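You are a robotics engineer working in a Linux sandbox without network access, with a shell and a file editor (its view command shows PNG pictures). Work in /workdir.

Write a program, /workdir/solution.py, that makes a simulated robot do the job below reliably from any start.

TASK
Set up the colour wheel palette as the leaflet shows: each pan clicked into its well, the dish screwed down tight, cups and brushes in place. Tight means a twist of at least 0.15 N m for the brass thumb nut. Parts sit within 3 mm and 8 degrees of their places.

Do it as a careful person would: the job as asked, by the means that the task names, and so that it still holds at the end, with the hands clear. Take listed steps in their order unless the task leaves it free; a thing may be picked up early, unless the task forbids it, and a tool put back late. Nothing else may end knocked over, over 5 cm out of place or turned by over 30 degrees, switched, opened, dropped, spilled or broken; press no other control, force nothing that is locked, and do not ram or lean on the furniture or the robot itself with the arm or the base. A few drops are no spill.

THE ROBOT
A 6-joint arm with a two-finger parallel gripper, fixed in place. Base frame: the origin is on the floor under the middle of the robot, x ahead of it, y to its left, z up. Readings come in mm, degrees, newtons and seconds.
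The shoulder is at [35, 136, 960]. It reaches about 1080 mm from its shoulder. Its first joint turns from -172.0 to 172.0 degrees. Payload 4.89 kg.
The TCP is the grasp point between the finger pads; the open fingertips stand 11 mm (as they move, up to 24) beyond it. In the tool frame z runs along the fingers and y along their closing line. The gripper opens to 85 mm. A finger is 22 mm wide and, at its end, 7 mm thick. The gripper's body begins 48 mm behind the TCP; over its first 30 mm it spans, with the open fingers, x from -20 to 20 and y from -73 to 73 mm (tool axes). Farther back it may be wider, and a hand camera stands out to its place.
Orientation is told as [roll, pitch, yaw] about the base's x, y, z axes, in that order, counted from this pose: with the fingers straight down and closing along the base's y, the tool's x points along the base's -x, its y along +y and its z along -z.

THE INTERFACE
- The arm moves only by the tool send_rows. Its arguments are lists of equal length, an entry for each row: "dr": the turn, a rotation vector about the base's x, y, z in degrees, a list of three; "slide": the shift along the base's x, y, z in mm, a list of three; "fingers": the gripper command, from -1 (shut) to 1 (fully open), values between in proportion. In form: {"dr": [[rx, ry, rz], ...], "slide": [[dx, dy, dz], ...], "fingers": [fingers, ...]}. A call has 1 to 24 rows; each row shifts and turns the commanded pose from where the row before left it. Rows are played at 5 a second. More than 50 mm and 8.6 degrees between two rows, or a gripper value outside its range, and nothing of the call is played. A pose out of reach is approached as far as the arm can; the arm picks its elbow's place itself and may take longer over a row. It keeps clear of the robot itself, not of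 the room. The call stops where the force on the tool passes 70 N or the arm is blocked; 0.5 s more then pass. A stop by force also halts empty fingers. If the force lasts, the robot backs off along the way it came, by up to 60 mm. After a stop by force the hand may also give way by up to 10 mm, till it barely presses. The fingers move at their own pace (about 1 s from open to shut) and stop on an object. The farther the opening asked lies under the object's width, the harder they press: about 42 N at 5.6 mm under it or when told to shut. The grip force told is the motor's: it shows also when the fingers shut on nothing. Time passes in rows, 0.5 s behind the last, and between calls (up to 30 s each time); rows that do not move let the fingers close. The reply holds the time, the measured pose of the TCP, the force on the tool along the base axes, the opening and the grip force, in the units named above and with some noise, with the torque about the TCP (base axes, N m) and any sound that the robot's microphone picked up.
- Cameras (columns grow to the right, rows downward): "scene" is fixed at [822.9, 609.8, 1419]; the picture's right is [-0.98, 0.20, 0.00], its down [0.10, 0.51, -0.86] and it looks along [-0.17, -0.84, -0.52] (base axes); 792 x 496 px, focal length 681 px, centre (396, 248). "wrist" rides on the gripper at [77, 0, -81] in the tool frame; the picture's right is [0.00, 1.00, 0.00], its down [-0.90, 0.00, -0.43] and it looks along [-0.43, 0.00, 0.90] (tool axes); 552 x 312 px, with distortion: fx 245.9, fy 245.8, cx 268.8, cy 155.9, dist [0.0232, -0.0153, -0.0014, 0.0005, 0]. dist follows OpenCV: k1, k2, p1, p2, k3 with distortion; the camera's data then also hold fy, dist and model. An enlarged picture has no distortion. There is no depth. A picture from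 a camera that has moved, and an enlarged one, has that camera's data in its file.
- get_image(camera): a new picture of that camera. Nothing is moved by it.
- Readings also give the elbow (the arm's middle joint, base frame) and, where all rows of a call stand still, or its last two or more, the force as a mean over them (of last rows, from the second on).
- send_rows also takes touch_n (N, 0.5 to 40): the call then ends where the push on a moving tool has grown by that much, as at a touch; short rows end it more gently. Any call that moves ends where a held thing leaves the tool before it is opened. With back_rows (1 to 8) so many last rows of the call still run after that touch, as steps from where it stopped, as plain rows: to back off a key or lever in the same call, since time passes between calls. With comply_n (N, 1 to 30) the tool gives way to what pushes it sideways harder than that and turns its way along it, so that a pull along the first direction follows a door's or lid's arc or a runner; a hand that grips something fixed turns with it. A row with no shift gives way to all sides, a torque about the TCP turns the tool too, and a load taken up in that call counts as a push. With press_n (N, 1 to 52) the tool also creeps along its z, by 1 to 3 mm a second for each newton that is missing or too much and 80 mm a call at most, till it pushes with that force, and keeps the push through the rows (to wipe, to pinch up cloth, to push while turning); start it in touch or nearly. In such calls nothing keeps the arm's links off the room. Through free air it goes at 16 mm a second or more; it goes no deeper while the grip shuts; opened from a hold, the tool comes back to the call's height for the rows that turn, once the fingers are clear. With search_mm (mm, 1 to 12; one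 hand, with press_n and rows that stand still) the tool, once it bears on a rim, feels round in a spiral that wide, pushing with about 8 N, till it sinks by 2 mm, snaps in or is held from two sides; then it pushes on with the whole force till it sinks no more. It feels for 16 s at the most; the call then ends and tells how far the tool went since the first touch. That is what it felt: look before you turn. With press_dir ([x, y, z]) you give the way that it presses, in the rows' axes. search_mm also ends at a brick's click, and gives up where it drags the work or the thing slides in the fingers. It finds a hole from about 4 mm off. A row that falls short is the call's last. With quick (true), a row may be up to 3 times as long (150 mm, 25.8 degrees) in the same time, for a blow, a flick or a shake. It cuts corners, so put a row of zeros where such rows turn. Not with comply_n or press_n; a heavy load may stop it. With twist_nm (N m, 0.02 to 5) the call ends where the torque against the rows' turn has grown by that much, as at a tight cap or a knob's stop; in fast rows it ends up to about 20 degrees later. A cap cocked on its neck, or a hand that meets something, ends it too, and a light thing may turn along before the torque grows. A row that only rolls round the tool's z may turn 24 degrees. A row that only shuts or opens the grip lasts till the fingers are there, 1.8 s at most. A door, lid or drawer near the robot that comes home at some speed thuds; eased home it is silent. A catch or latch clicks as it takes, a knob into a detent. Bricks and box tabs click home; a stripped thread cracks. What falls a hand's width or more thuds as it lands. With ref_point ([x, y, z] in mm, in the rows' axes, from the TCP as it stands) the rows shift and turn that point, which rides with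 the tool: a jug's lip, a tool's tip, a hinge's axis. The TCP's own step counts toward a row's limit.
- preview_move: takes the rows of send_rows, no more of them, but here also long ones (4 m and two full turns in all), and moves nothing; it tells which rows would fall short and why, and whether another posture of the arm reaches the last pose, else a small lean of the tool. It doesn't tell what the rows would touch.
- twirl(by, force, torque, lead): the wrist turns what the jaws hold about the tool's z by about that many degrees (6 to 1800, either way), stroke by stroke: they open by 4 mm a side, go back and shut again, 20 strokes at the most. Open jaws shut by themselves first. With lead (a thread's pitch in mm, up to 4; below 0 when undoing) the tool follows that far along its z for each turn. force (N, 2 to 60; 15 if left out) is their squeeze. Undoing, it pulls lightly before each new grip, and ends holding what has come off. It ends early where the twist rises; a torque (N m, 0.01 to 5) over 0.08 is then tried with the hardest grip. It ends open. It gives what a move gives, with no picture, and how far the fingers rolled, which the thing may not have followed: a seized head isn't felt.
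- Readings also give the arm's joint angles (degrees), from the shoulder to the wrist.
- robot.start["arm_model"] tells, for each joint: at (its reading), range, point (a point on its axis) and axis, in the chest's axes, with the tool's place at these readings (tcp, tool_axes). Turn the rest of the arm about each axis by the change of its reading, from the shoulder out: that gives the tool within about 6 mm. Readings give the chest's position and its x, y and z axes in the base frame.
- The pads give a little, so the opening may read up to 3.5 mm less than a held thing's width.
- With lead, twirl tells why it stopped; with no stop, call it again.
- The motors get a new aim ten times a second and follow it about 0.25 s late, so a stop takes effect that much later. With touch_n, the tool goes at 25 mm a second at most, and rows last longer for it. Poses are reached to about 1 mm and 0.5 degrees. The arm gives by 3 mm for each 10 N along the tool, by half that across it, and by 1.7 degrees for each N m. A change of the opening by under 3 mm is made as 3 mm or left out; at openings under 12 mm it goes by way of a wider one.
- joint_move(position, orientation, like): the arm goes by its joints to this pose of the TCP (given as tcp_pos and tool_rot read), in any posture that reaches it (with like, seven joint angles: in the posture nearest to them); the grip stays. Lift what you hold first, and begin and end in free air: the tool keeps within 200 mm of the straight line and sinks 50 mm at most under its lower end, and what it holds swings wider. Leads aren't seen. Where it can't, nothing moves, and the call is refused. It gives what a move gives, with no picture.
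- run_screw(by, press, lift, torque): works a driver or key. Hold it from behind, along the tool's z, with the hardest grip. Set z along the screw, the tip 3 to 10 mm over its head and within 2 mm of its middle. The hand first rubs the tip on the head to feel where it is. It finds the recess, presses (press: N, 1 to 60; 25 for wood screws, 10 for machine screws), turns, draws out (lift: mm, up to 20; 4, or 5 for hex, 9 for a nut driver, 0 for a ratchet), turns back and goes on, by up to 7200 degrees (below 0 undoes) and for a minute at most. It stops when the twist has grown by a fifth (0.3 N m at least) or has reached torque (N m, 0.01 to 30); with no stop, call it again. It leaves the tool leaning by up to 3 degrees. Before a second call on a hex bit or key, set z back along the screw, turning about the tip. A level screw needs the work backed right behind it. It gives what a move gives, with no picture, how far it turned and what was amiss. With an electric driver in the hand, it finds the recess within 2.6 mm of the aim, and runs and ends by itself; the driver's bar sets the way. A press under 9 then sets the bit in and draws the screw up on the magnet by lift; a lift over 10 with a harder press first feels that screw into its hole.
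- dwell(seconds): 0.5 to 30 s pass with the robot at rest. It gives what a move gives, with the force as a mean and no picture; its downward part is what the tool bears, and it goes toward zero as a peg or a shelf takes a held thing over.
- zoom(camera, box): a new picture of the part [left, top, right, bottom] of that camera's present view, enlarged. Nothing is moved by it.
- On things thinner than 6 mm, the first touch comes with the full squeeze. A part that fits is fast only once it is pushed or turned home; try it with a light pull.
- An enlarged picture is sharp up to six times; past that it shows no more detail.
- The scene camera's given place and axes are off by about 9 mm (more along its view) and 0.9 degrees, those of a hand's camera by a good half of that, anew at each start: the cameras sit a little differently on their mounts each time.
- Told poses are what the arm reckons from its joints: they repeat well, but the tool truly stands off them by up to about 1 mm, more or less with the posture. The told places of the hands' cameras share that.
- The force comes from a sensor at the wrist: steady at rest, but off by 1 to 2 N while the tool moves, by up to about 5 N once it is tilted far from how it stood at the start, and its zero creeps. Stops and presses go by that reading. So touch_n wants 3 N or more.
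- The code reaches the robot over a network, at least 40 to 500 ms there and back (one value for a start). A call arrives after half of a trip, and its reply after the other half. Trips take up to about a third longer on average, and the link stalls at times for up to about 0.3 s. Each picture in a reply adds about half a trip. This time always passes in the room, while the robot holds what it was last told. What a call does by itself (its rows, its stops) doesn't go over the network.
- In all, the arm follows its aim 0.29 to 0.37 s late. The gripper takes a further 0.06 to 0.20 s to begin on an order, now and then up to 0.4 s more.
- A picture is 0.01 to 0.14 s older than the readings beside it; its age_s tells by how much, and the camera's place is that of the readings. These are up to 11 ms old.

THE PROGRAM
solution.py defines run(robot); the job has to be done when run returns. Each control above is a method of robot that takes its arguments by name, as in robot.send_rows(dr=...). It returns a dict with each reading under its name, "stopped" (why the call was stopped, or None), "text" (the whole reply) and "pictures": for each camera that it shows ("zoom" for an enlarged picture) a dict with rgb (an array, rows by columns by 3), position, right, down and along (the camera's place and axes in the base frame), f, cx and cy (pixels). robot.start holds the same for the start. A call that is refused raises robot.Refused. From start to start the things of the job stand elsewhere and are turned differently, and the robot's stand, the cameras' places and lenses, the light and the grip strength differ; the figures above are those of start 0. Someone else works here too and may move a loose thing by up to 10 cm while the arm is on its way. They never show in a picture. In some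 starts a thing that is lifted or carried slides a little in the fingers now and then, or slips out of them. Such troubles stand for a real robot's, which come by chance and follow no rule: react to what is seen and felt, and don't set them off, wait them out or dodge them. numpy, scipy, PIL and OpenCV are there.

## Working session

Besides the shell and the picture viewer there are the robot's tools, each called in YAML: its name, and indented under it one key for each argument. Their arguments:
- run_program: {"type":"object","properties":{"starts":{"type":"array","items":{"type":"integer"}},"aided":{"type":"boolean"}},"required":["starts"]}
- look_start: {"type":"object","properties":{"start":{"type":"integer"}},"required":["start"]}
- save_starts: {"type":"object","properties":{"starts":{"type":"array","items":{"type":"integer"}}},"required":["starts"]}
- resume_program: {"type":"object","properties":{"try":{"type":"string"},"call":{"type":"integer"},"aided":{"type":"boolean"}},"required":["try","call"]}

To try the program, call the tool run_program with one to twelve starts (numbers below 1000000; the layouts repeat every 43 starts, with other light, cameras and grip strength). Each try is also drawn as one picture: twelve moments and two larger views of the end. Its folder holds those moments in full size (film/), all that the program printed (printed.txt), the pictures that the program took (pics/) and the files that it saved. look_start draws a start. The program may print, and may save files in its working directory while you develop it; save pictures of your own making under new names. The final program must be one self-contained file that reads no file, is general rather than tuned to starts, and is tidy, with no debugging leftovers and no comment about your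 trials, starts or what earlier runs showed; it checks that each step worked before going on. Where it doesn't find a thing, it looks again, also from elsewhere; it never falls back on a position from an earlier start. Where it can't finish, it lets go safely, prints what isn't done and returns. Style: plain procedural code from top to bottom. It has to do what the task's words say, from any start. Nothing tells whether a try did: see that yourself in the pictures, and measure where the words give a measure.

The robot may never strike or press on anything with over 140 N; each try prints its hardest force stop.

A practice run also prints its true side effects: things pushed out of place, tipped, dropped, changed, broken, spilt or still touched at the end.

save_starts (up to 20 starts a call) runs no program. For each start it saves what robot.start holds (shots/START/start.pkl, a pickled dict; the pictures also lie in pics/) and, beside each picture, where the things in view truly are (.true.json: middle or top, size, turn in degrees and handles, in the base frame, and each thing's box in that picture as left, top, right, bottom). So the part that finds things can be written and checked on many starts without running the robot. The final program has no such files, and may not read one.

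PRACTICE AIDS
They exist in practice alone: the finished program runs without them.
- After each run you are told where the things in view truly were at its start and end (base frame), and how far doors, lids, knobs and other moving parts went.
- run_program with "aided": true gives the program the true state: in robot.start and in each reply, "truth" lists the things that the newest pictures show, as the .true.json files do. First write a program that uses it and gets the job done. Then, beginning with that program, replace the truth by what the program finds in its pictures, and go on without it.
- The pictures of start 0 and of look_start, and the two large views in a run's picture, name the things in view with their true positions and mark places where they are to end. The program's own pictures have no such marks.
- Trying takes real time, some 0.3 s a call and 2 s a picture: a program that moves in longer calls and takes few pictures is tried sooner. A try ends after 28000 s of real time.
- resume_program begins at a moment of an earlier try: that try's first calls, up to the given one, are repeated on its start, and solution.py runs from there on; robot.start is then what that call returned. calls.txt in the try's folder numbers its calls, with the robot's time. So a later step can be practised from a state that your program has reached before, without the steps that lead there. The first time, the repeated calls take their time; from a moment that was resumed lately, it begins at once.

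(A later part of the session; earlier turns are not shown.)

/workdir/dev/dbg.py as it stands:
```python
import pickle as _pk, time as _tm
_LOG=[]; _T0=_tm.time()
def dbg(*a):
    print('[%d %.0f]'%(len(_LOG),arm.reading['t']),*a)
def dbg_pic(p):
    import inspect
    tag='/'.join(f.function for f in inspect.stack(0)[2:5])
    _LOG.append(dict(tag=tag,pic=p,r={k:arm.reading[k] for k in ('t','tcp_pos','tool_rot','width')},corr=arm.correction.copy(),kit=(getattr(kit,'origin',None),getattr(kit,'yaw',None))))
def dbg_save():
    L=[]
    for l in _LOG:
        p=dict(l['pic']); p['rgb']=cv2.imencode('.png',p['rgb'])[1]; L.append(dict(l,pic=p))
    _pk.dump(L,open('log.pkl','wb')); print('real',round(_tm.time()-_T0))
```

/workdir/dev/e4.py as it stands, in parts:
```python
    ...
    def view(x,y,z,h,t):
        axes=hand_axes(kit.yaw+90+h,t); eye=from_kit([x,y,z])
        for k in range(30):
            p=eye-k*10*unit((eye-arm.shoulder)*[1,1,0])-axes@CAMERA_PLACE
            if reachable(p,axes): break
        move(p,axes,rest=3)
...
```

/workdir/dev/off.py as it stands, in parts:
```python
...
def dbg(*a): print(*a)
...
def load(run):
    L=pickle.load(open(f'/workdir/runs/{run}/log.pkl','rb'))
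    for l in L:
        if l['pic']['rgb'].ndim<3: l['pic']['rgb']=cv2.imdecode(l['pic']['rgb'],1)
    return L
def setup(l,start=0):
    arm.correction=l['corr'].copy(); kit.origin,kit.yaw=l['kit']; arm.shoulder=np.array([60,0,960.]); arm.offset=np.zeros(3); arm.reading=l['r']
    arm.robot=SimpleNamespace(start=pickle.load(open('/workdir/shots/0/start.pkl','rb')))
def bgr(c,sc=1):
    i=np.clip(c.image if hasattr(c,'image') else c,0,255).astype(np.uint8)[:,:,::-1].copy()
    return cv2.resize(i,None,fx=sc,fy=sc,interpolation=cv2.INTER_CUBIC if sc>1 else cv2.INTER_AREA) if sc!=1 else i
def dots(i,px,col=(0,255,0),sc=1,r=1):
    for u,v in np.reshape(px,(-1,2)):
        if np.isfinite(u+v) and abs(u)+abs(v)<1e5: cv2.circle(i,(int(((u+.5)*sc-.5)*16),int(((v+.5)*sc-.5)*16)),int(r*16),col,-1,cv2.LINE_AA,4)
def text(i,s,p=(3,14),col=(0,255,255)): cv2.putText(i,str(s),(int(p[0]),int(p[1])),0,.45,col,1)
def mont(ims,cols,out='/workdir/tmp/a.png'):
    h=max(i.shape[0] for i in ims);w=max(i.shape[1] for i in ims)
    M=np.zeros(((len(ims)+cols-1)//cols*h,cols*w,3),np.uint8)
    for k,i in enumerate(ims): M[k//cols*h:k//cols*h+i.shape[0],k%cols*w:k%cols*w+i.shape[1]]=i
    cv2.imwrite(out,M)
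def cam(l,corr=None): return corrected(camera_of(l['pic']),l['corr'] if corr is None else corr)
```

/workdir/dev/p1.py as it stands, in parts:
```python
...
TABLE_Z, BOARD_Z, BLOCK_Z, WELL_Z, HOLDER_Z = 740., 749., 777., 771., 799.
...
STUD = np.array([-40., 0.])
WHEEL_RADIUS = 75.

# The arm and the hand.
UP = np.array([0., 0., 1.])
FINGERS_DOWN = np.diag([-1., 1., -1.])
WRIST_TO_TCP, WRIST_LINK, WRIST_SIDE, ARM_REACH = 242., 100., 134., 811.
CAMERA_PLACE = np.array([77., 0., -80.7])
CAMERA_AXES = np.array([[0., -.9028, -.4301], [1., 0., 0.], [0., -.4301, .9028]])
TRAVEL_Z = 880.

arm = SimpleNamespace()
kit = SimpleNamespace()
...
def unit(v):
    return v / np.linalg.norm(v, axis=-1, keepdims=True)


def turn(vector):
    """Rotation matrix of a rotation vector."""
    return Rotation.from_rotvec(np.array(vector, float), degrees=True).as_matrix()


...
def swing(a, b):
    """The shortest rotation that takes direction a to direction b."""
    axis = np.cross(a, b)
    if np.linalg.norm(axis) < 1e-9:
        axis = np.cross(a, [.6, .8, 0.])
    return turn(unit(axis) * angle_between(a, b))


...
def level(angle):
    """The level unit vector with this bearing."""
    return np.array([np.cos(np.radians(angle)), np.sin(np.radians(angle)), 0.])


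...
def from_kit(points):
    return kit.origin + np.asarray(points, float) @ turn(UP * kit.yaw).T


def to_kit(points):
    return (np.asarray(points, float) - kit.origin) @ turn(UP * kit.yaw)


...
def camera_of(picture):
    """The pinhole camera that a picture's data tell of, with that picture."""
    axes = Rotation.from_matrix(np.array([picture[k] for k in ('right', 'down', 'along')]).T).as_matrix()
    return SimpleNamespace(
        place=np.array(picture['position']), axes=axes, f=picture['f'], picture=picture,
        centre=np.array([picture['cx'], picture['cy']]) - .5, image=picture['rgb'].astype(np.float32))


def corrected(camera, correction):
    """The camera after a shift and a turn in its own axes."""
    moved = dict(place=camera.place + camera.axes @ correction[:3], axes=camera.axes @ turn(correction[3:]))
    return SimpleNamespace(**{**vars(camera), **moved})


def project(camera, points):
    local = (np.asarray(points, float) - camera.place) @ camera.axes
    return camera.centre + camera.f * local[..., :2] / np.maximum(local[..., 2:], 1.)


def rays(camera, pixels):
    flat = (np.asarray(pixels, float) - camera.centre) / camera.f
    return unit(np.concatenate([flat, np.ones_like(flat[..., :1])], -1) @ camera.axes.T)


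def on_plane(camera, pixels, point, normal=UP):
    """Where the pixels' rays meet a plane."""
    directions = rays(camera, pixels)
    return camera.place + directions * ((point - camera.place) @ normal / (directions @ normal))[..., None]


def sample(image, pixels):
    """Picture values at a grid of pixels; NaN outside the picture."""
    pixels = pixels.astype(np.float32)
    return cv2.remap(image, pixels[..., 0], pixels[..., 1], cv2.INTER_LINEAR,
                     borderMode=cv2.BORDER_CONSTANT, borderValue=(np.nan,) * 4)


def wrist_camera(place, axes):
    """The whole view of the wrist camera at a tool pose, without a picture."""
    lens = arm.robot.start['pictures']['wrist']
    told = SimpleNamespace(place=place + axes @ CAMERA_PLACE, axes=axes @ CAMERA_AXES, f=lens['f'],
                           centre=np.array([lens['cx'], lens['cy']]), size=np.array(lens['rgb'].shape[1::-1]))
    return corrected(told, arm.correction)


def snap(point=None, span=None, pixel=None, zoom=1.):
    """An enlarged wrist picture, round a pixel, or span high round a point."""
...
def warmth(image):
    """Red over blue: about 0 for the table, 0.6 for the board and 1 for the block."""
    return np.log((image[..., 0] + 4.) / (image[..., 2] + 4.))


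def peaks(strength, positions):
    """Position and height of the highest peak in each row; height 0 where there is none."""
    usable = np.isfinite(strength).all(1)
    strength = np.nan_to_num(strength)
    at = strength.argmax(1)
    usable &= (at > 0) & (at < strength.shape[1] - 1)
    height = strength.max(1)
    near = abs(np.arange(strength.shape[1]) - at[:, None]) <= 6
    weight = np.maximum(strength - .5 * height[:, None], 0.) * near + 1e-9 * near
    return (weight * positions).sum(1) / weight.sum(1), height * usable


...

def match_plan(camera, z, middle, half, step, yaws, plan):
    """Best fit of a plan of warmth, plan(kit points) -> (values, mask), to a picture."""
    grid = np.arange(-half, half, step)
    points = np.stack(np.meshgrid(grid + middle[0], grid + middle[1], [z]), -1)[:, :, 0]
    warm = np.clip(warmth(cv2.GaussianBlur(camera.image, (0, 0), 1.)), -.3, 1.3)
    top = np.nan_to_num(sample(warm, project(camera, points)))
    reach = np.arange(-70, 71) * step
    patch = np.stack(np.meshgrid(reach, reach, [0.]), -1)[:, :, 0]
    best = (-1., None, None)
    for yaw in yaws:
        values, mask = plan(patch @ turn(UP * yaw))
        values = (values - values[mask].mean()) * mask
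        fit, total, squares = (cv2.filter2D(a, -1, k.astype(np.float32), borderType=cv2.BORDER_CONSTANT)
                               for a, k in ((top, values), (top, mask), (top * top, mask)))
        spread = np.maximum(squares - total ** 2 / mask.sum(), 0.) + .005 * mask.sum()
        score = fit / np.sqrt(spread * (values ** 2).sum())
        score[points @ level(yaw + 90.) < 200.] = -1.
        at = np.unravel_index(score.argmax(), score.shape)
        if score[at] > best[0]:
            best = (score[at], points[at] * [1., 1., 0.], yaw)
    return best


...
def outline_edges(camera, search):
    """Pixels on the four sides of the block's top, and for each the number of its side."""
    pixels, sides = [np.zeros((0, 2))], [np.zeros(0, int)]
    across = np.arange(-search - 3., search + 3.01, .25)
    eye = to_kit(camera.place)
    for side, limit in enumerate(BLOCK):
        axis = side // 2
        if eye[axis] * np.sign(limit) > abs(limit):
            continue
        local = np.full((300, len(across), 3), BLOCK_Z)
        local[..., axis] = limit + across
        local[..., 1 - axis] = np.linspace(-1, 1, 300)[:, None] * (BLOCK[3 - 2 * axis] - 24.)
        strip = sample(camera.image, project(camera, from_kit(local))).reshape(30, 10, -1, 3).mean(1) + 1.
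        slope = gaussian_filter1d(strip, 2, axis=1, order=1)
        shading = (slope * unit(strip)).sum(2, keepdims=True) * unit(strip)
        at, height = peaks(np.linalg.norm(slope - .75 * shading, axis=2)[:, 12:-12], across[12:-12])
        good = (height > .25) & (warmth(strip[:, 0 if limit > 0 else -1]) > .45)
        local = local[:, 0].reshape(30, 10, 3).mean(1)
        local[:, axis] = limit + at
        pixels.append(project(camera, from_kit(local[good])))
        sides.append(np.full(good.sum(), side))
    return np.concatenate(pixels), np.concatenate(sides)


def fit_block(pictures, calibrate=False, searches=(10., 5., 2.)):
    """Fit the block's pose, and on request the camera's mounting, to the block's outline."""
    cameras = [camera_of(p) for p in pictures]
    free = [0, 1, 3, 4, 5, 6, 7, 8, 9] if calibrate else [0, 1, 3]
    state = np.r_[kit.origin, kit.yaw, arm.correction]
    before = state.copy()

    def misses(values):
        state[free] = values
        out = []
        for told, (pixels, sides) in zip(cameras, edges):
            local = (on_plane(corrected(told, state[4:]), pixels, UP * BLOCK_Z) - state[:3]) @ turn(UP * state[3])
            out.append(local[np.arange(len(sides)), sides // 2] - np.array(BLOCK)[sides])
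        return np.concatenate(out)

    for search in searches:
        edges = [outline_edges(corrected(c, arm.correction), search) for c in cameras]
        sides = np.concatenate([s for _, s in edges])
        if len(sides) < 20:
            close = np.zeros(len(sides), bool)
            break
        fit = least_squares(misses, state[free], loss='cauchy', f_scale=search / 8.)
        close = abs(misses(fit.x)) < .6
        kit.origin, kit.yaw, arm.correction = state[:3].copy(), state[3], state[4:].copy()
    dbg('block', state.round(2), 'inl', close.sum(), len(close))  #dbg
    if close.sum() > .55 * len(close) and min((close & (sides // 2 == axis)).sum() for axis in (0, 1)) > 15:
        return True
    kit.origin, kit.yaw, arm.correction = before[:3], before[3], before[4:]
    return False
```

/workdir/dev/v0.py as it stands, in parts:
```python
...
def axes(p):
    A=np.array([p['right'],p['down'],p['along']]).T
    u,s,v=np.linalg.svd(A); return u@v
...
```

```bash
cd /workdir; cat > tmp/t11.py <<'E'
exec(open('dev/off.py').read())
L=load('011_start14'); setup(L[1]); print(kit.origin,kit.yaw,L[0]['kit'])
ims=[]
for k in (0,1,2,5,6,9,13,17):
    l=L[k]; c=cam(l); i=bgr(c,.8)
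    t=np.linspace(-1,1,40)
    P=np.concatenate([np.c_[t*142,t*0+s*102,t*0+777] for s in(-1,1)]+[np.c_[t*0+s*142,t*102,t*0+777] for s in(-1,1)])
    dots(i,project(c,from_kit(P)),sc=.8); ims.append(i)
mont(ims,4)
E
python3 tmp/t11.py
```

```text
[ 655.  -384.5    0. ] -134.0 (array([ 660., -402.,    0.]), -135)
```

View /workdir/tmp/a.png

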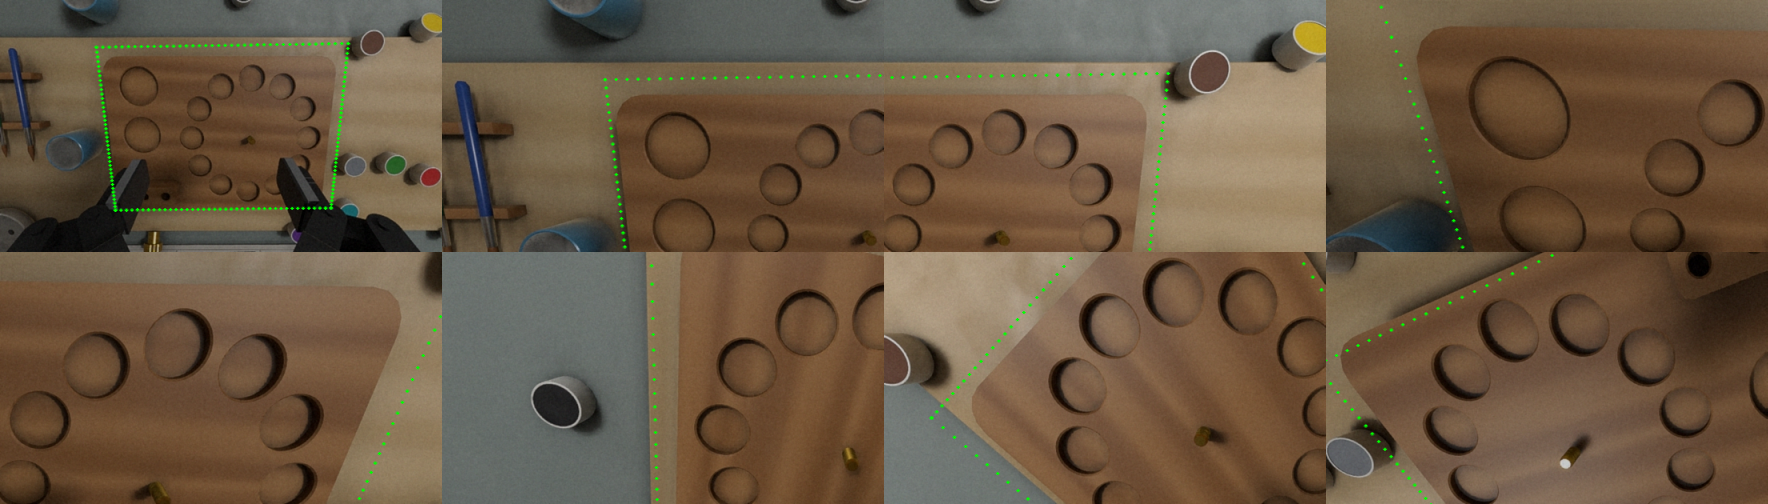

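```bash
cd /workdir; cat > tmp/t12.py <<'E'
exec(open('dev/off.py').read())
import os
for r in sorted(glob.glob('runs/011_*')):
    L=load(os.path.basename(r)); setup(L[-1])
    if '14' in r[-2:]: kit.origin=np.array([661,-393,0.]); kit.yaw=-135; arm.correction=np.zeros(6)
    out=[]
    for nm,(xs,ys,z) in dict(block=((-130,130),(-90,50),777),board=((-330,-170),(-110,100),749),table=((-300,100),(-300,-150),740)).items():
        P=np.stack(np.meshgrid(np.linspace(*xs,40),np.linspace(*ys,40),[z]),-1)[:,:,0]
        v=np.concatenate([sample(cv2.GaussianBlur(cam(l).image,(0,0),2),project(cam(l,arm.correction),from_kit(P))).reshape(-1,3) for l in L[0:1]+L[1::4]+L[2::4]]); v=v[np.isfinite(v[:,0])]
        red=np.log((v[:,0]+4)/(v[:,1]+4)); out.append(f"{nm} {np.median(v,0).round()} {np.percentile(red,[10,50,90]).round(2)} w{np.median(warmth(v)):.2f}")
    print(r[-7:],*out)
E
python3 tmp/t12.py
```

```text
start12 block [110.  80.  54.] [0.24 0.31 0.35] w0.68 board [159. 138. 109.] [0.11 0.13 0.16] w0.37 table [107. 115. 115.] [-0.08 -0.07 -0.06] w-0.07
start14 block [104.  73.  48.] [0.25 0.33 0.37] w0.74 board [142. 122.  94.] [0.12 0.14 0.17] w0.40 table [102. 108. 104.] [-0.06 -0.05 -0.04] w-0.03
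start15 block [118.  85.  59.] [0.24 0.31 0.35] w0.67 board [164. 143. 113.] [0.11 0.13 0.15] w0.36 table [115. 124. 124.] [-0.08 -0.07 -0.06] w-0.08
_start2 block [124.  91.  60.] [0.23 0.3  0.34] w0.70 board [169. 149. 114.] [0.09 0.13 0.15] w0.39 table [123. 133. 128.] [-0.08 -0.08 -0.07] w-0.05
start22 block [127.  88.  57.] [0.29 0.36 0.4 ] w0.77 board [176. 145. 108.] [0.15 0.18 0.21] w0.48 table [126. 128. 121.] [-0.03 -0.02 -0.01] w0.04
start23 block [123.  88.  60.] [0.25 0.32 0.36] w0.69 board [171. 147. 115.] [0.12 0.14 0.16] w0.38 table [118. 125. 124.] [-0.06 -0.05 -0.04] w-0.05
start24 block [127.  90.  57.] [0.26 0.33 0.37] w0.78 board [178. 152. 110.] [0.12 0.15 0.18] w0.48 table [118. 124. 112.] [-0.05 -0.05 -0.03] w0.05
start25 block [114.  81.  55.] [0.26 0.33 0.36] w0.70 board [159. 137. 107.] [0.12 0.14 0.17] w0.38 table [114. 120. 119.] [-0.06 -0.05 -0.04] w-0.05
start29 block [141.  96.  61.] [0.3  0.37 0.4 ] w0.80 board [193. 160. 118.] [0.16 0.19 0.21] w0.49 table [138. 140. 129.] [-0.01 -0.01  0.  ] w0.06
_start4 block [129.  91.  61.] [0.26 0.34 0.38] w0.72 board [181. 153. 120.] [0.13 0.16 0.18] w0.40 table [123. 128. 124.] [-0.05 -0.04 -0.03] w-0.02
```

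```bash
cd /workdir; python3 - <<'E'
s=open('dev/p1.py').read()
s=s.replace('''def peaks(''','''def redness(image):
    """Red over green: about -0.05 for the table, 0.15 for the board and 0.33 for the block."""
    return np.log((image[..., 0] + 4.) / (image[..., 1] + 4.))


def peaks(''')
s=s.replace('about 0 for the table, 0.6 for the board and 1 for the block','about 0 for the table, 0.4 for the board and 0.7 for the block')
s=s.replace('''def match_plan(camera, z, middle, half, step, yaws, plan):
    """Best fit of a plan of warmth, plan(kit points) -> (values, mask), to a picture."""''','''def match_plan(camera, tint, z, middle, half, step, yaws, plan):
    """Best fit of a plan, plan(kit points) -> (values, mask), to a picture's tint."""''')
s=s.replace('''    warm = np.clip(warmth(cv2.GaussianBlur(camera.image, (0, 0), 1.)), -.3, 1.3)
    top = np.nan_to_num(sample(warm, project(camera, points)))''','''    top = np.nan_to_num(sample(tint, project(camera, points)))''')
s=s.replace('''        at, height = peaks(np.linalg.norm(slope - .75 * shading, axis=2)[:, 12:-12], across[12:-12])
        good = (height > .25) & (warmth(strip[:, 0 if limit > 0 else -1]) > .45)
''','''        red = gaussian_filter1d(redness(strip), 3, axis=1)
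        before, after = (red[:, :-24], red[:, 24:])[::int(np.sign(limit))]
        strength = np.linalg.norm(slope - .75 * shading, axis=2)[:, 12:-12]
        at, height = peaks(strength * (before > .2) * (after < .27) * (before - after > .06), across[12:-12])
        good = height > .25
''')
s=s.replace("searches=(10., 5., 2.)","searches=(16., 8., 4., 2.)")
s=s.replace("    return corrected(told, arm.correction)\n\n\ndef warmth","    told.image *= arm.gains\n    return corrected(told, arm.correction)\n\n\ndef warmth")
s=s.replace('''def fit_block(pictures, calibrate=False''','''def fit_block(views, calibrate=False''').replace('''    cameras = [camera_of(p) for p in pictures]
''','''    cameras = [view.told for view in views]
''')
s=s.replace('''    moved = dict(place=camera.place + camera.axes @ correction[:3], axes=camera.axes @ turn(correction[3:]))
    return SimpleNamespace(**{**vars(camera), **moved})''','''    place, axes = camera.place + camera.axes @ correction[:3], camera.axes @ turn(correction[3:])
    return SimpleNamespace(**dict(vars(camera), place=place, axes=axes, told=camera))''')
s=s.replace("f=picture['f'], picture=picture,\n        centre=","f=picture['f'],\n        centre=")
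s=s.replace("STUD = ","WOOD = np.array([1., .715, .475])\nSTUD = ")
s+='''

def match_block(view):
    """Place the block roughly from one wide wrist picture."""
    tint = np.clip((redness(cv2.GaussianBlur(view.image, (0, 0), 1.)) - .19) / .08, 0., 1.)
    score, origin, yaw = match_plan(view, tint, BLOCK_Z, kit.origin, 280., 2.5, kit.yaw + np.arange(-20., 20.1, 2.),
                                    block_plan)
    dbg('match', score, origin, yaw)  #dbg
    if score > .5:
        kit.origin, kit.yaw = origin, yaw
    return score > .5


def balance_colours(view):
    """Set the wrist camera's colour gains by the block's wood."""
    patch = np.stack(np.meshgrid(np.arange(-70., 70., 3.), np.arange(-50., 50., 3.), [BLOCK_Z]), -1)[:, :, 0]
    gains = WOOD / np.nanmedian(sample(view.image, project(view, from_kit(patch))), axis=(0, 1))
    gains = np.clip(gains / gains[1], .85, 1.18)
    arm.gains = arm.gains * gains
    view.image *= gains
'''
open('dev/p1.py','w').write(s)
s=open('dev/off.py').read()
s=s.replace("def cam(l,corr=None): return corrected(camera_of(l['pic']),l['corr'] if corr is None else corr)","""def cam(l,corr=None):
    c=camera_of(l['pic']); c.image*=l.get('gains',getattr(arm,'gains',1)); return corrected(c,l['corr'] if corr is None else corr)""")
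open('dev/off.py','w').write(s)
s=open('dev/dbg.py').read()
s=s.replace("corr=arm.correction.copy(),","corr=arm.correction.copy(),gains=arm.gains.copy(),")
open('dev/dbg.py','w').write(s)
E
cat > tmp/t13.py <<'E'
exec(open('dev/off.py').read())
import os,time
cal={}
for r in sorted(glob.glob('runs/011_*')):
    n=os.path.basename(r); L=load(n); setup(L[0]); arm.gains=np.ones(3); t=time.time()
    v=cam(L[0]); balance_colours(v); match_block(v)
    V=[cam(l) for l in L[1:25]]
    print(n,fit_block(V,True),arm.gains,round(time.time()-t,1))
    cal[n]=(arm.correction,arm.gains,kit.origin,kit.yaw)
pickle.dump(cal,open('tmp/cal.pkl','wb'))
E
python3 tmp/t13.py
```

```text
match 0.7336786235343139 [ 726.5 -248.     0. ] -135.0
block [ 731.81 -251.49    0.   -135.06    4.37    7.77   -1.84    0.07   -0.29   -0.09] inl 623 634
011_start12 True [0.998 1.    0.997] 1.6
match 0.5676905426695166 [ 657.5 -384.5    0. ] -135.0
block [ 659.96 -391.37    0.   -134.99    0.66    0.41  -13.31   -0.3     0.35    0.43] inl 637 677
011_start14 True [0.964 1.    1.059] 1.4
match 0.8018688687759395 [639. 186.   0.] -90.0
block [644.16 190.85   0.   -90.11   1.68   4.65   0.37  -0.3    0.54   0.09] inl 620 630
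011_start15 True [0.996 1.    0.983] 1.3
match 0.7478214257867862 [ 700. -359.    0.] -137.0
block [ 696.65 -358.12    0.   -135.07   -3.4    -0.31    4.11    0.45   -0.42   -0.01] inl 535 606
011_start2 True [1.001 1.    1.036] 1.4
match 0.7544453039081993 [646.  148.5   0. ] -90.0
block [643.98 140.67   0.   -89.95  -5.63  -2.54   2.6   -0.52  -0.07  -0.24] inl 588 635
011_start22 True [0.95  1.    1.044] 1.4
match 0.7401785632607341 [592.5 291.    0. ] -90.0
block [594.06 290.1    0.   -89.97  -2.77   1.23  -3.52   0.03   0.26   0.32] inl 609 629
011_start23 True [0.979 1.    0.999] 1.5
match 0.7720386525017991 [597.5 140.    0. ] -89.0
block [595.1  140.94   0.   -90.17  -1.42  -1.31  -0.12   0.2    0.12   0.28] inl 609 669
011_start24 True [0.983 1.    1.079] 1.4
match 0.7021705879140683 [ 657.5 -464.5    0. ] -135.0
block [ 659.98 -463.43    0.   -135.26    1.04    1.75   -6.98   -0.43   -0.03   -0.06] inl 619 660
011_start25 True [0.977 1.    1.024] 1.5
match 0.7398932531575086 [ 695.  -362.5    0. ] -137.0
block [ 697.47 -357.31    0.   -135.06    0.15   -0.43    4.24    0.19    0.57   -0.29] inl 563 626
011_start29 True [0.941 1.    1.079] 1.4
match 0.579828755873706 [ 695.  -354.5    0. ] -135.0
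block [ 697.07 -357.09    0.   -134.97    6.04    2.38  -13.42    0.45   -0.33    0.33] inl 701 710
011_start4 True [0.971 1.    1.004] 1.4
```

```bash
cd /workdir; sed -i 's/score > \.5:/score > .35:/; s/return score > \.5$/return score > .35/' dev/p1.py; cat > dev/p2.py <<'E'


# ------------------------------------------------------------ round things

def thing_at(kind, top, axis, **more):
    """A round thing by the middle of its top and the axis that points out of it."""
    return SimpleNamespace(kind=kind, top=np.array(top, float), axis=np.array(axis, float), **more)


def spokes_of(axis, count=72):
    angles = np.linspace(0., 2. * np.pi, count, endpoint=False)
    return np.c_[np.cos(angles), np.sin(angles), 0. * angles] @ swing(UP, axis).T


def tint_of(kind, image):
    """A measure of colour that rises outwards at the edge of a thing's top."""
    if kind == 'cup':
        return -warmth(image)
    if kind == 'nut':
        return np.log((image[..., 2] + 8.) / (image[..., :2].min(-1) + 8.))
    return np.log(image.min(-1) + 20.)


def polar(view, thing, radii, drop=0.):
    """The colours on spokes round a thing's top, a row for each spoke."""
    spokes = spokes_of(thing.axis, 216)
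    middle = thing.top - np.repeat(drop * np.ones(72), 3)[:, None] * thing.axis
    strip = sample(view.image, project(view, middle[:, None] + np.roll(spokes, 1, 0)[:, None] * radii[:, None]))
    return strip.reshape(72, 3, -1, 3).mean(1)


def top_edges(view, thing, search):
    """Pixels on the edge of a thing's top, and how far under the top each one lies."""
    spokes, edge = spokes_of(thing.axis), SHAPES[thing.kind].edge
    drop = np.zeros(len(spokes))
    if thing.kind == 'nut':
        drop[spokes @ (view.place - thing.top) > edge] = NUT_HEAD
    radii = edge + np.arange(-search - 2., search + 2.01, .125)
    tint = tint_of(thing.kind, polar(view, thing, radii, drop))
    if thing.kind == 'dish':
        slope = gaussian_filter1d(tint, 4., axis=1) - gaussian_filter1d(tint, 12., axis=1)
    else:
        slope = gaussian_filter1d(tint, 2.5, axis=1, order=1) * 8.
    at, height = peaks(slope[:, 16:-16], radii[16:-16])
    good = height > .015
    points = thing.top - drop[:, None] * thing.axis + spokes * at[:, None]
    return project(view, points[good]), drop[good]


def fit_top(views, thing, moves, searches=(3., 1.5, 1.)):
    """Fit a thing to its top's edge; moves holds the shifts and turns (rows of six) that it may make.

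    The result tells its support, the share of the edge that was seen where it should be."""
    def placed(values):
        change = values @ moves
        return thing_at(thing.kind, thing.top + change[:3], turn(change[3:]) @ thing.axis)

    def misses(values):
        guess, out = placed(values), []
        for view, (pixels, drop) in zip(views, edges):
            middle = guess.top - drop[:, None] * guess.axis
            reach = np.linalg.norm(on_plane(view, pixels, middle, guess.axis) - middle, axis=1)
            out.append(reach - SHAPES[thing.kind].edge)
        return np.concatenate(out)

    values, left = np.zeros(len(moves)), np.zeros(0)
    for search in searches:
        edges = [top_edges(view, placed(values), search) for view in views]
        if sum(len(drop) for _, drop in edges) < 20:
            left = np.zeros(0)
            break
        fit = least_squares(misses, values, loss='cauchy', f_scale=search / 5., max_nfev=25)
        values, left = fit.x, fit.fun
    found = placed(values)
    found.support = np.exp(-(left / SHAPES[thing.kind].slack) ** 2).sum() / (72 * len(views))
    return found


def outlines(view, kind):
    """Guesses at things of a kind, from the ellipses of their size in a picture."""
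    shape, guesses = SHAPES[kind], []
    tint = cv2.GaussianBlur(tint_of(kind, view.image), (0, 0), .6)
    for limit in shape.limits:
        for contour in cv2.findContours((tint < limit).astype(np.uint8), cv2.RETR_LIST, cv2.CHAIN_APPROX_NONE)[0]:
            if len(contour) < 36 or cv2.contourArea(contour) < .88 * cv2.contourArea(cv2.convexHull(contour)):
                continue
            ray = unit(rays(view, contour[:, 0]).mean(0))
            if ray[2] > -.3:
                continue
            distance = (BOARD_Z + shape.height - view.place[2]) / ray[2]
            across = swing(UP, -ray)[:, :2]
            flat = (on_plane(view, contour[:, 0], view.place + ray * distance, ray) - view.place) @ across
            middle, sizes, angle = cv2.fitEllipse(flat.astype(np.float32))
            small, large = np.array(sizes) / 2 + .5 * distance / view.f
            if not (.8 < large / shape.edge < 1.45 and small > .35 * large):
                continue
            top, axis = ray * distance + across @ middle, UP
            if kind in ('pan', 'cup'):
                top *= shape.edge / large
                sideways = across @ level(angle)[:2] * np.sqrt(max(1. - (small / large) ** 2, 0.))
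                axis = unit(-ray * small / large + sideways * np.sign(sideways[2]))
            if all(np.linalg.norm(view.place + top - g.top) > .15 * shape.edge for g in guesses):
                guesses.append(thing_at(kind, view.place + top, axis))
    return guesses


def paint_of(view, pan):
    """A pan's colour as a share of its rim's white, or None where it has no white rim."""
    inside = polar(view, pan, np.linspace(3., 11., 9)).reshape(-1, 3)
    ring = polar(view, pan, np.linspace(13.8, 15., 7))
    if not np.isfinite(ring).all():
        return None
    white = np.median(ring[np.arange(72), ring.min(2).argmax(1)], axis=0)
    paint = np.median(inside, axis=0)
    view.extra = (paint, white)  #dbg
    return paint / white
E
python3 - <<'E'
s=open('/workdir/dev/p1.py').read()
s=s.replace('''WHEEL_RADIUS = 75.
''','''WHEEL_RADIUS = 75.
NUT_HEAD = 11.5
SHAPES = {
    'pan': SimpleNamespace(radius=15., height=17., edge=13.7, slack=.4, limits=np.arange(3.7, 5.5, .09)),
    'dish': SimpleNamespace(radius=43., height=20., edge=41.3, slack=.7, limits=np.arange(3.9, 5.5, .09)),
    'cup': SimpleNamespace(radius=23., height=45., edge=21., slack=.6, limits=np.arange(.1, .7, .08)),
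    'nut': SimpleNamespace(radius=14., height=27., edge=13.7, slack=.8, limits=np.arange(-1., -.45, .1)),
}
''')
s=s.replace("((point - camera.place) @ normal / (directions @ normal))","((point - camera.place) @ normal / (directions @ normal))")
open('/workdir/dev/p1.py','w').write(s)
E
cat > tmp/t14.py <<'E'
exec(open('dev/off.py').read())
import os,time,json
cal=pickle.load(open('tmp/cal.pkl','rb')); out=[]
FREE=np.eye(6)[:5]
for n in cal:
    L=load(n); setup(L[0]); arm.correction,arm.gains,kit.origin,kit.yaw=cal[n]; t=time.time(); nc=0
    for k,l in enumerate(L):
        if k==0: continue
        v=cam(l,arm.correction)
        for kind in SHAPES:
            for g in outlines(v,kind):
                nc+=1
                f=fit_top([v],g,FREE,searches=dict(pan=(2.,1.),cup=(2.,1.),dish=(8.,4.,2.,1.5),nut=(6.,3.,1.5))[kind])
                v.extra=None
                p=paint_of(v,f) if kind=='pan' else None
                out.append(dict(run=n,k=k,kind=kind,top=f.top,kit=to_kit(f.top),axis=f.axis,sup=f.support,paint=p,extra=v.extra,eye=v.place,guess=g.top))
    print(n,nc,round(time.time()-t,1))
pickle.dump(out,open('tmp/det.pkl','wb'))
E
python3 tmp/t14.py
```

```text
011_start12 784 16.7
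011_start14 834 18.5
011_start15 756 16.0
011_start2 990 19.6
011_start22 737 16.1
011_start23 817 18.2
011_start24 741 17.4
011_start25 1013 18.6
011_start29 1002 19.6
011_start4 1041 20.6
```

```bash
cd /workdir; cat > tmp/t15.py <<'E'
exec(open('dev/off.py').read())
D=pickle.load(open('tmp/det.pkl','rb'))
runs=sorted({d['run'] for d in D}); ims=[]
col=dict(pan=(0,255,0),dish=(255,255,255),cup=(255,128,0),nut=(0,200,255))
for r in runs:
    i=np.zeros((400,500,3),np.uint8); f=lambda x,y:(int(250+x*.55),int(200-y*.55))
    cv2.rectangle(i,f(-369,-130),f(369,155),(60,60,60)); cv2.rectangle(i,f(-142,-102),f(142,102),(60,60,60))
    for d in D:
        if d['run']==r and d['sup']>.45:
            c=tuple(int(v*min(1,(d['sup']-.3)/.6)) for v in col[d['kind']])
            cv2.circle(i,f(*d['kit'][:2]),int(SHAPES[d['kind']].radius*.55*(.6 if d['kind']=='nut' else 1)),c,1)
    text(i,r); ims.append(i)
mont(ims,4)
E
python3 tmp/t15.py
```

```text
(no output)
```

View /workdir/tmp/a.png

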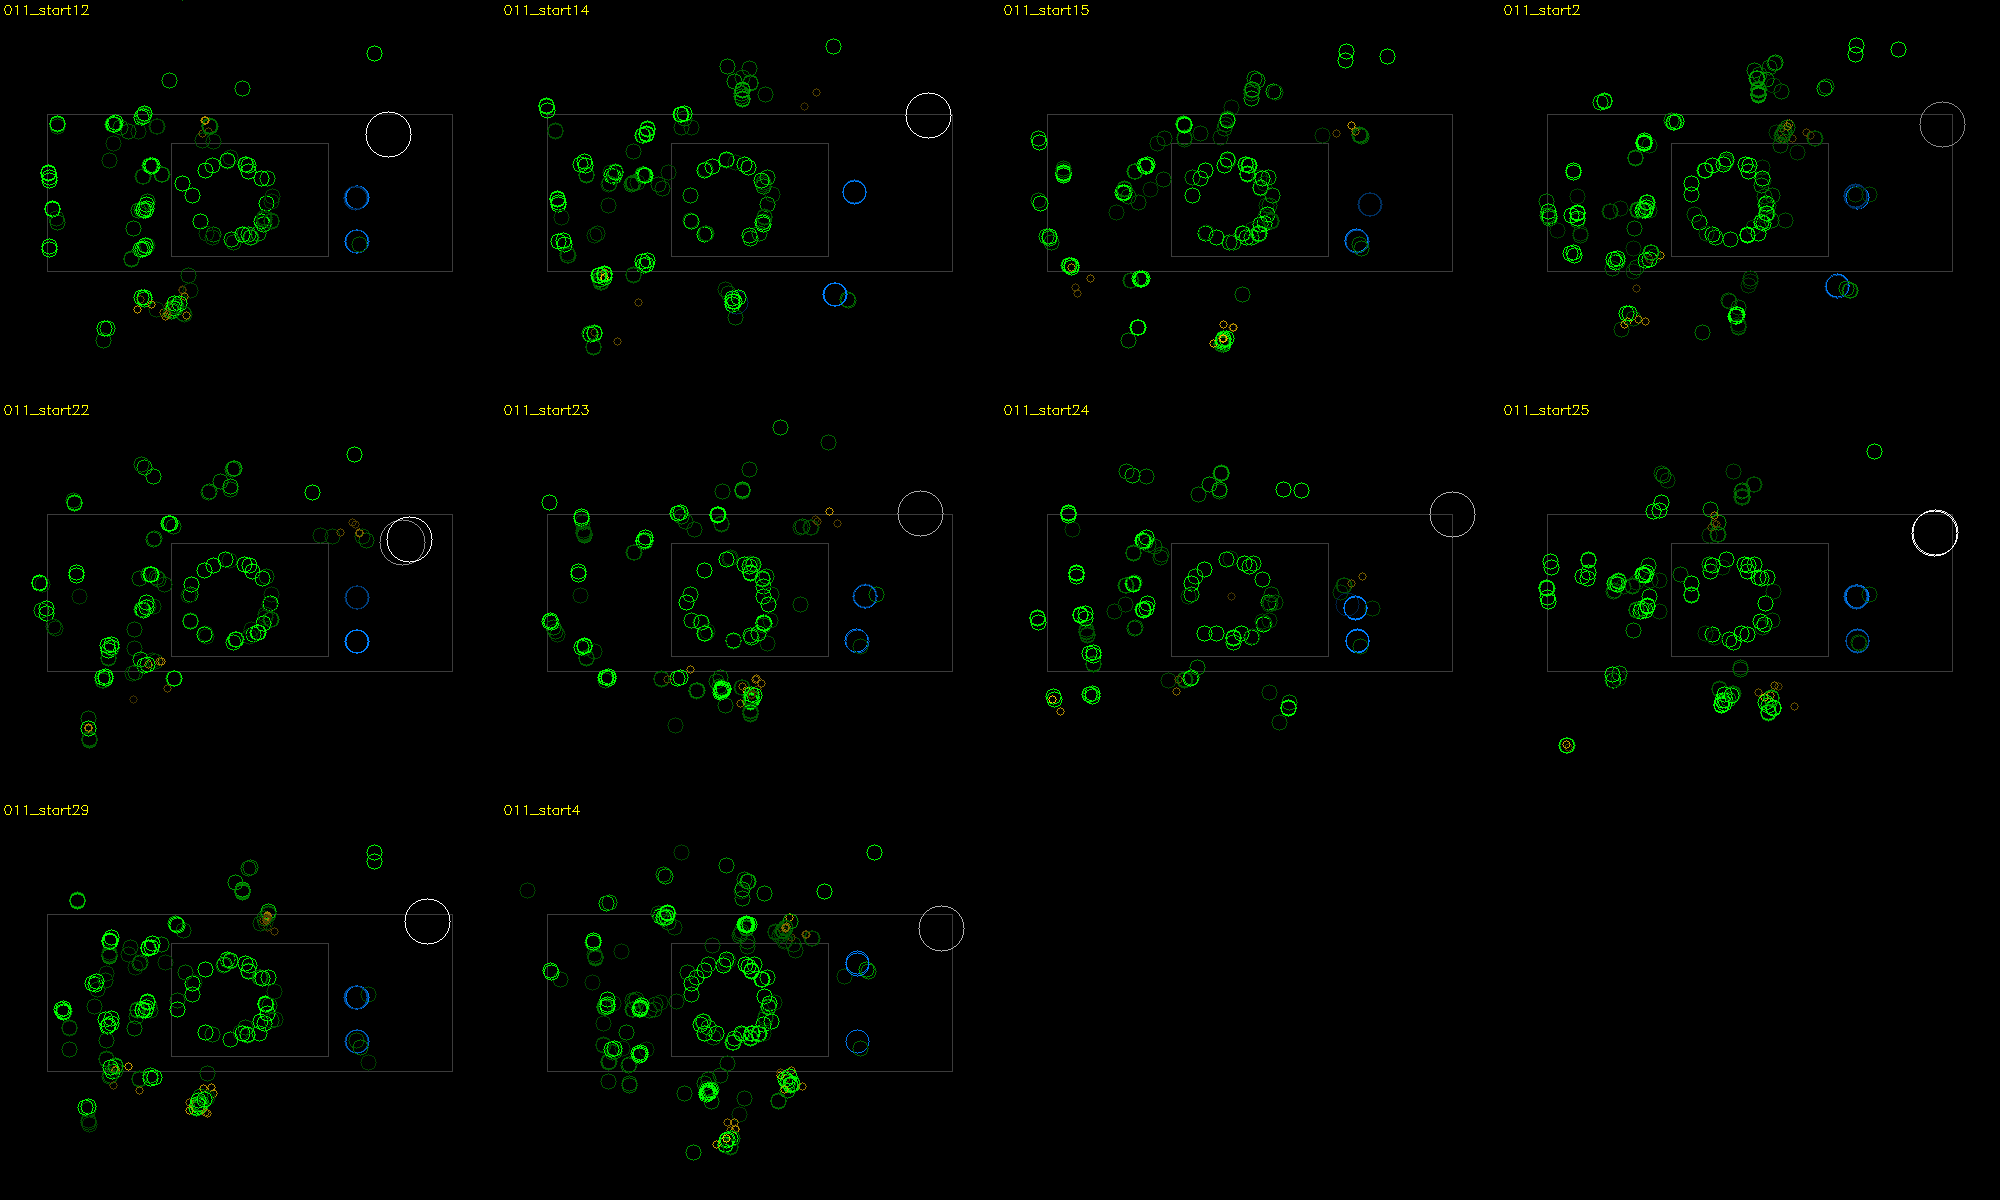

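```bash
cd /workdir; cat > tmp/t16.py <<'E'
exec(open('dev/off.py').read())
cal=pickle.load(open('tmp/cal.pkl','rb'))
N={'12':(-82,142),'14':(112,165),'15':(185,130),'2':(65,128),'22':(190,125),'23':(135,160),'24':(185,38),'25':(-65,145),'29':(32,150),'4':(62,135)}
ims=[]
for n in cal:
    L=load(n); setup(L[0]); arm.correction,arm.gains,kit.origin,kit.yaw=cal[n]
    P=from_kit([*N[n.split('start')[1]],770]); row=[]
    for k,l in enumerate(L):
        v=cam(l,arm.correction); u=project(v,P)
        if k and 10<u[0]<542 and 10<u[1]<302 and (P-v.place)@v.axes[:,2]>0:
            s=int(v.f*32/((P-v.place)@v.axes[:,2]))
            i=cv2.resize(cv2.getRectSubPix(bgr(v),(2*s,2*s),tuple(u.astype(float))),(130,130),interpolation=cv2.INTER_CUBIC); text(i,f"{n[9:]}:{k}"); row.append(i)
    ims+=(row+[np.zeros((130,130,3),np.uint8)]*12)[:12]
mont(ims,12)
E
python3 tmp/t16.py
```

```text
(no output)
```

View /workdir/tmp/a.png

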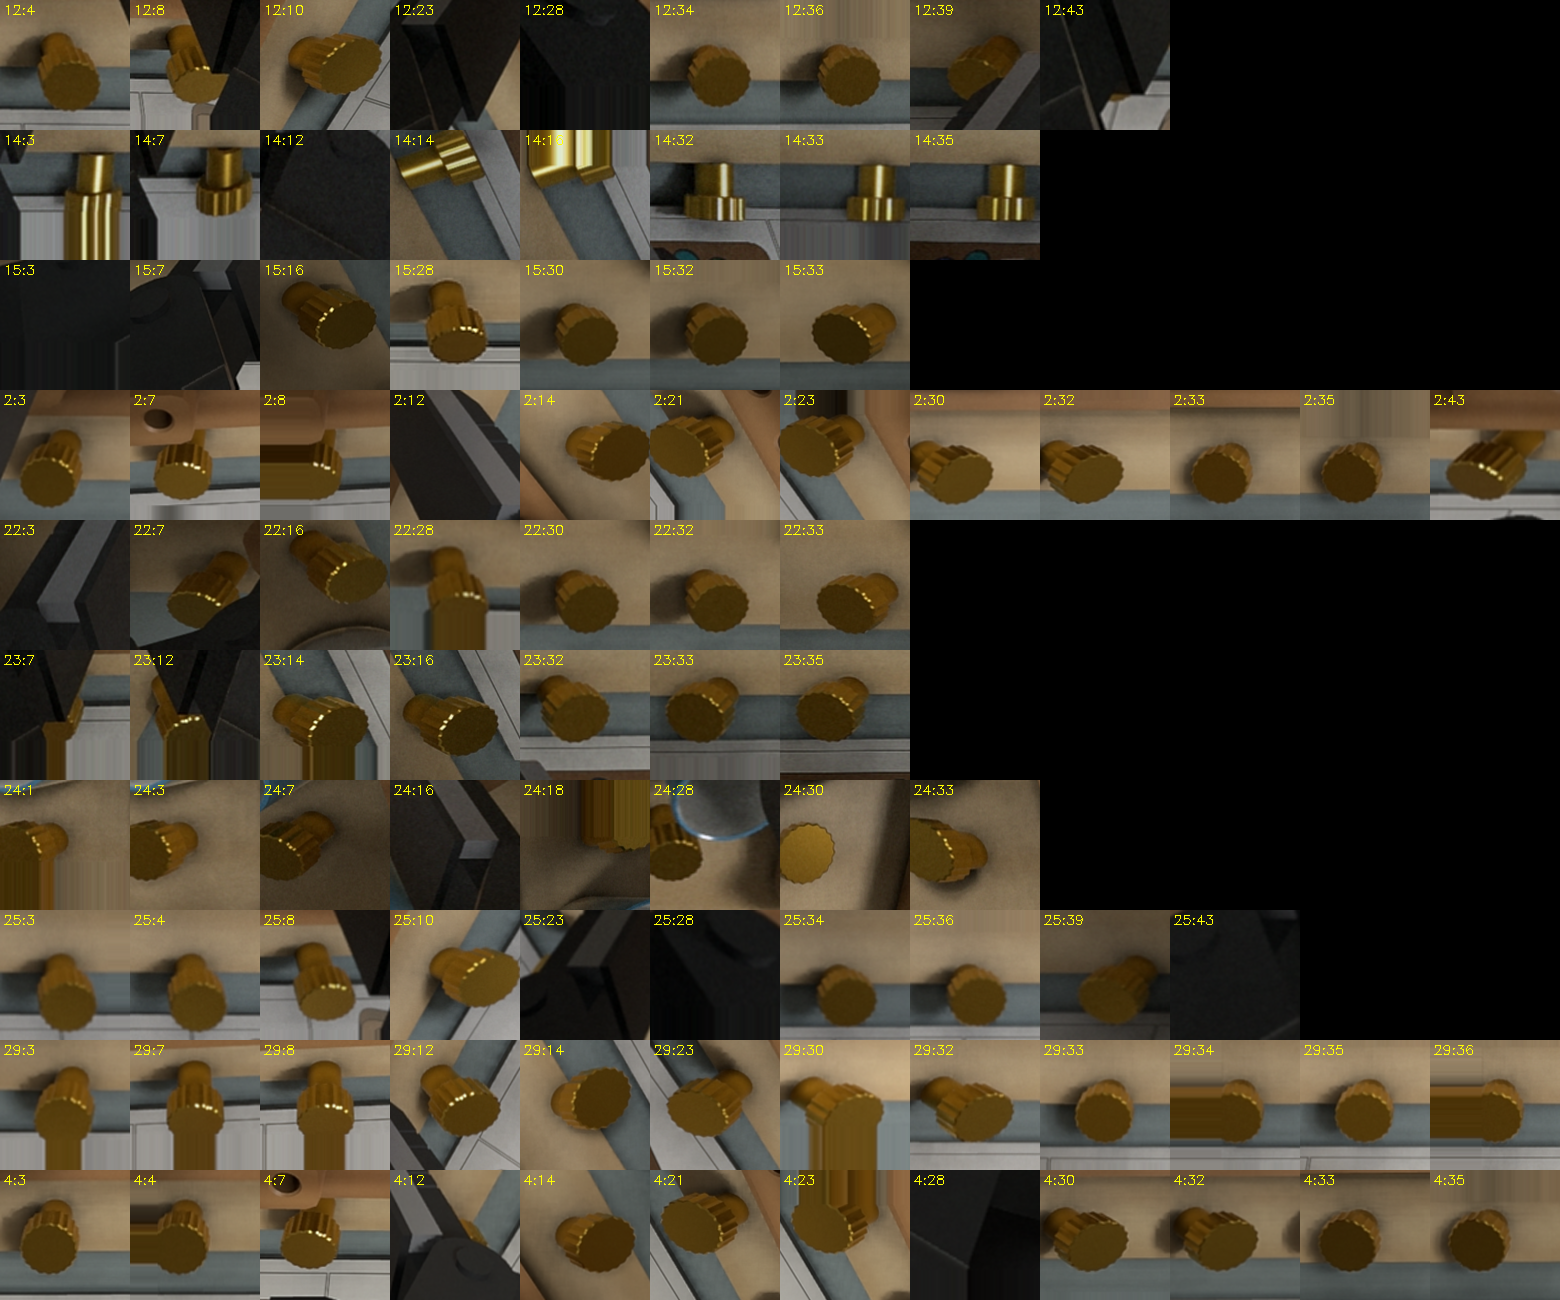

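```bash
cd /workdir; cat > tmp/t17.py <<'E'
exec(open('dev/off.py').read())
import json,collections
D=pickle.load(open('tmp/det.pkl','rb'))
def truth(s):
    d=json.load(open(f'shots/{s}/pics/000_scene.true.json')); return d if isinstance(d,list) else d['things']
S=collections.defaultdict(list); rest=[]
for d in D:
    if d['kind']!='pan' or d['paint'] is None or d['sup']<.7: continue
    T=truth(d['run'].split('start')[1]); ray=unit(d['top']-d['eye']); hit=None
    for t in T:
        if 'pan' in t['name']:
            top=np.array(t['centre'])+UP*8.5
            if np.linalg.norm(np.cross(top-d['eye'],ray))<6 : hit=t; dz=d['top'][2]-top[2]; dist=np.linalg.norm(top-d['eye']); rel=np.linalg.norm(d['top']-d['eye'])/dist
    p,w=d['extra']; row=np.r_[d['paint'],warmth(w),w[1],d['sup']]
    if hit: S[hit['name']].append(np.r_[row,rel])
    else: rest.append((row,d))
for k,v in S.items():
    v=np.array(v); print(k,len(v)); print(np.percentile(v,[2,50,98],axis=0).round(2))
print('rest')
R=np.array([r for r,d in rest if abs(r[3])<.3 and d['kit'][1]<178 and r[:3].min()<.8])
R=R[np.argsort(R[:,2])]; print(len(R)); print(R[::5].round(2))
E
python3 tmp/t17.py
```

```text
round teal pan 389
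[[  0.13   0.62   0.68  -0.25 117.32   0.78   1.01]
 [  0.19   0.68   0.74  -0.04 179.83   0.99   1.02]
 [  0.32   0.82   0.87   0.   218.32   1.     1.08]]
round yellow pan 404
[[  0.92   0.81   0.09   0.03  85.7    0.77   1.01]
 [  1.01   0.89   0.2    0.1  179.17   0.97   1.03]
 [  1.07   0.96   0.32   0.28 226.18   0.99   1.07]]
round purple pan 346
[[  0.4    0.21   0.6   -0.09 121.85   0.9    1.01]
 [  0.43   0.24   0.63   0.   178.59   0.99   1.02]
 [  0.56   0.31   0.77   0.03 198.89   1.     1.07]]
round pink pan 102
[[  0.94   0.53   0.75  -0.01 150.27   0.85   1.  ]
 [  0.97   0.56   0.78   0.06 184.74   0.98   1.01]
 [  1.01   0.59   0.82   0.13 203.66   1.     1.03]]
round blue pan 346
[[  0.18   0.31   0.75  -0.15 149.61   0.87   1.01]
 [  0.22   0.34   0.8   -0.06 192.59   0.98   1.02]
 [  0.33   0.43   0.88  -0.02 225.46   1.     1.05]]
round beige pan 95
[[  0.89   0.77   0.57   0.01 132.16   0.9    1.  ]
 [  0.93   0.81   0.63   0.05 184.27   0.99   1.  ]
 [  0.99   0.9    0.72   0.14 237.24   1.     1.03]]
round green pan 269
[[  0.22   0.55   0.22  -0.04 152.66   0.85   1.01]
 [  0.27   0.61   0.27   0.01 200.44   0.99   1.02]
 [  0.32   0.73   0.32   0.04 226.47   1.     1.07]]
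round red pan 180
[[  0.76   0.17   0.16   0.04 130.13   0.71   1.02]
 [  0.81   0.21   0.21   0.13 158.26   0.86   1.04]
 [  0.88   0.27   0.28   0.2  203.47   0.99   1.06]]
round orange pan 300
[[  0.91   0.48   0.12  -0.01 132.47   0.91   1.01]
 [  0.98   0.54   0.21   0.09 189.     0.99   1.02]
 [  1.04   0.6    0.3    0.18 240.06   1.     1.04]]
rest
897
[[  0.16   0.15   0.15  -0.04  95.35   0.97]
 [  0.16   0.16   0.15  -0.04  95.22   0.97]
 [  0.17   0.16   0.17   0.02 110.17   0.98]
 ...
 [  0.59   0.63   0.68  -0.   162.24   0.99]
 [  0.61   0.64   0.7    0.   160.68   0.99]
 [  0.63   0.69   0.75   0.04 137.02   0.98]]
```

```bash
cd /workdir; cat >> tmp/t17.py <<'E'
print('-----')
for nm,m in (('black',R[:,:3].max(1)<.33),('brown',(R[:,0]>.33)&(R[:,0]>R[:,2]*1.3)&(R[:,0]<.7)),('grey',(R[:,2]>.45)&(R[:,0]<R[:,2]*1.05)&(R[:,0]>.4))):
    print(nm,m.sum()); print(np.percentile(R[m],[1,50,99],axis=0).round(2))
REF=np.array([[1.01,.89,.2],[.98,.54,.21],[.81,.21,.21],[.97,.56,.78],[.43,.24,.63],[.22,.34,.8],[.19,.68,.74],[.27,.61,.27],[.93,.81,.63],[.49,.34,.29],[.55,.59,.64],[.2,.2,.2]])
for r,d in rest:
    e=np.linalg.norm(REF-r[:3],axis=1); 
    if e.min()<.25 and abs(r[3])<.35 and e.argmin()<9: print(d['run'],d['k'],d['kit'].round(),r.round(2),e.argmin(),e.min().round(2))
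E
python3 tmp/t17.py | sed -n '/-----/,$p' | head -60
```

```text
-----
black 361
[[  0.16   0.16   0.15  -0.07  95.23   0.77]
 [  0.22   0.22   0.23   0.01 182.34   0.99]
 [  0.29   0.29   0.3    0.08 229.9    1.  ]]
brown 360
[[  0.43   0.27   0.18  -0.04  86.26   0.92]
 [  0.48   0.32   0.24   0.03 194.32   0.99]
 [  0.6    0.42   0.35   0.09 234.04   1.  ]]
grey 170
[[  0.51   0.54   0.58  -0.04 139.37   0.88]
 [  0.56   0.59   0.63   0.01 178.45   0.99]
 [  0.63   0.68   0.73   0.06 209.56   1.  ]]
```

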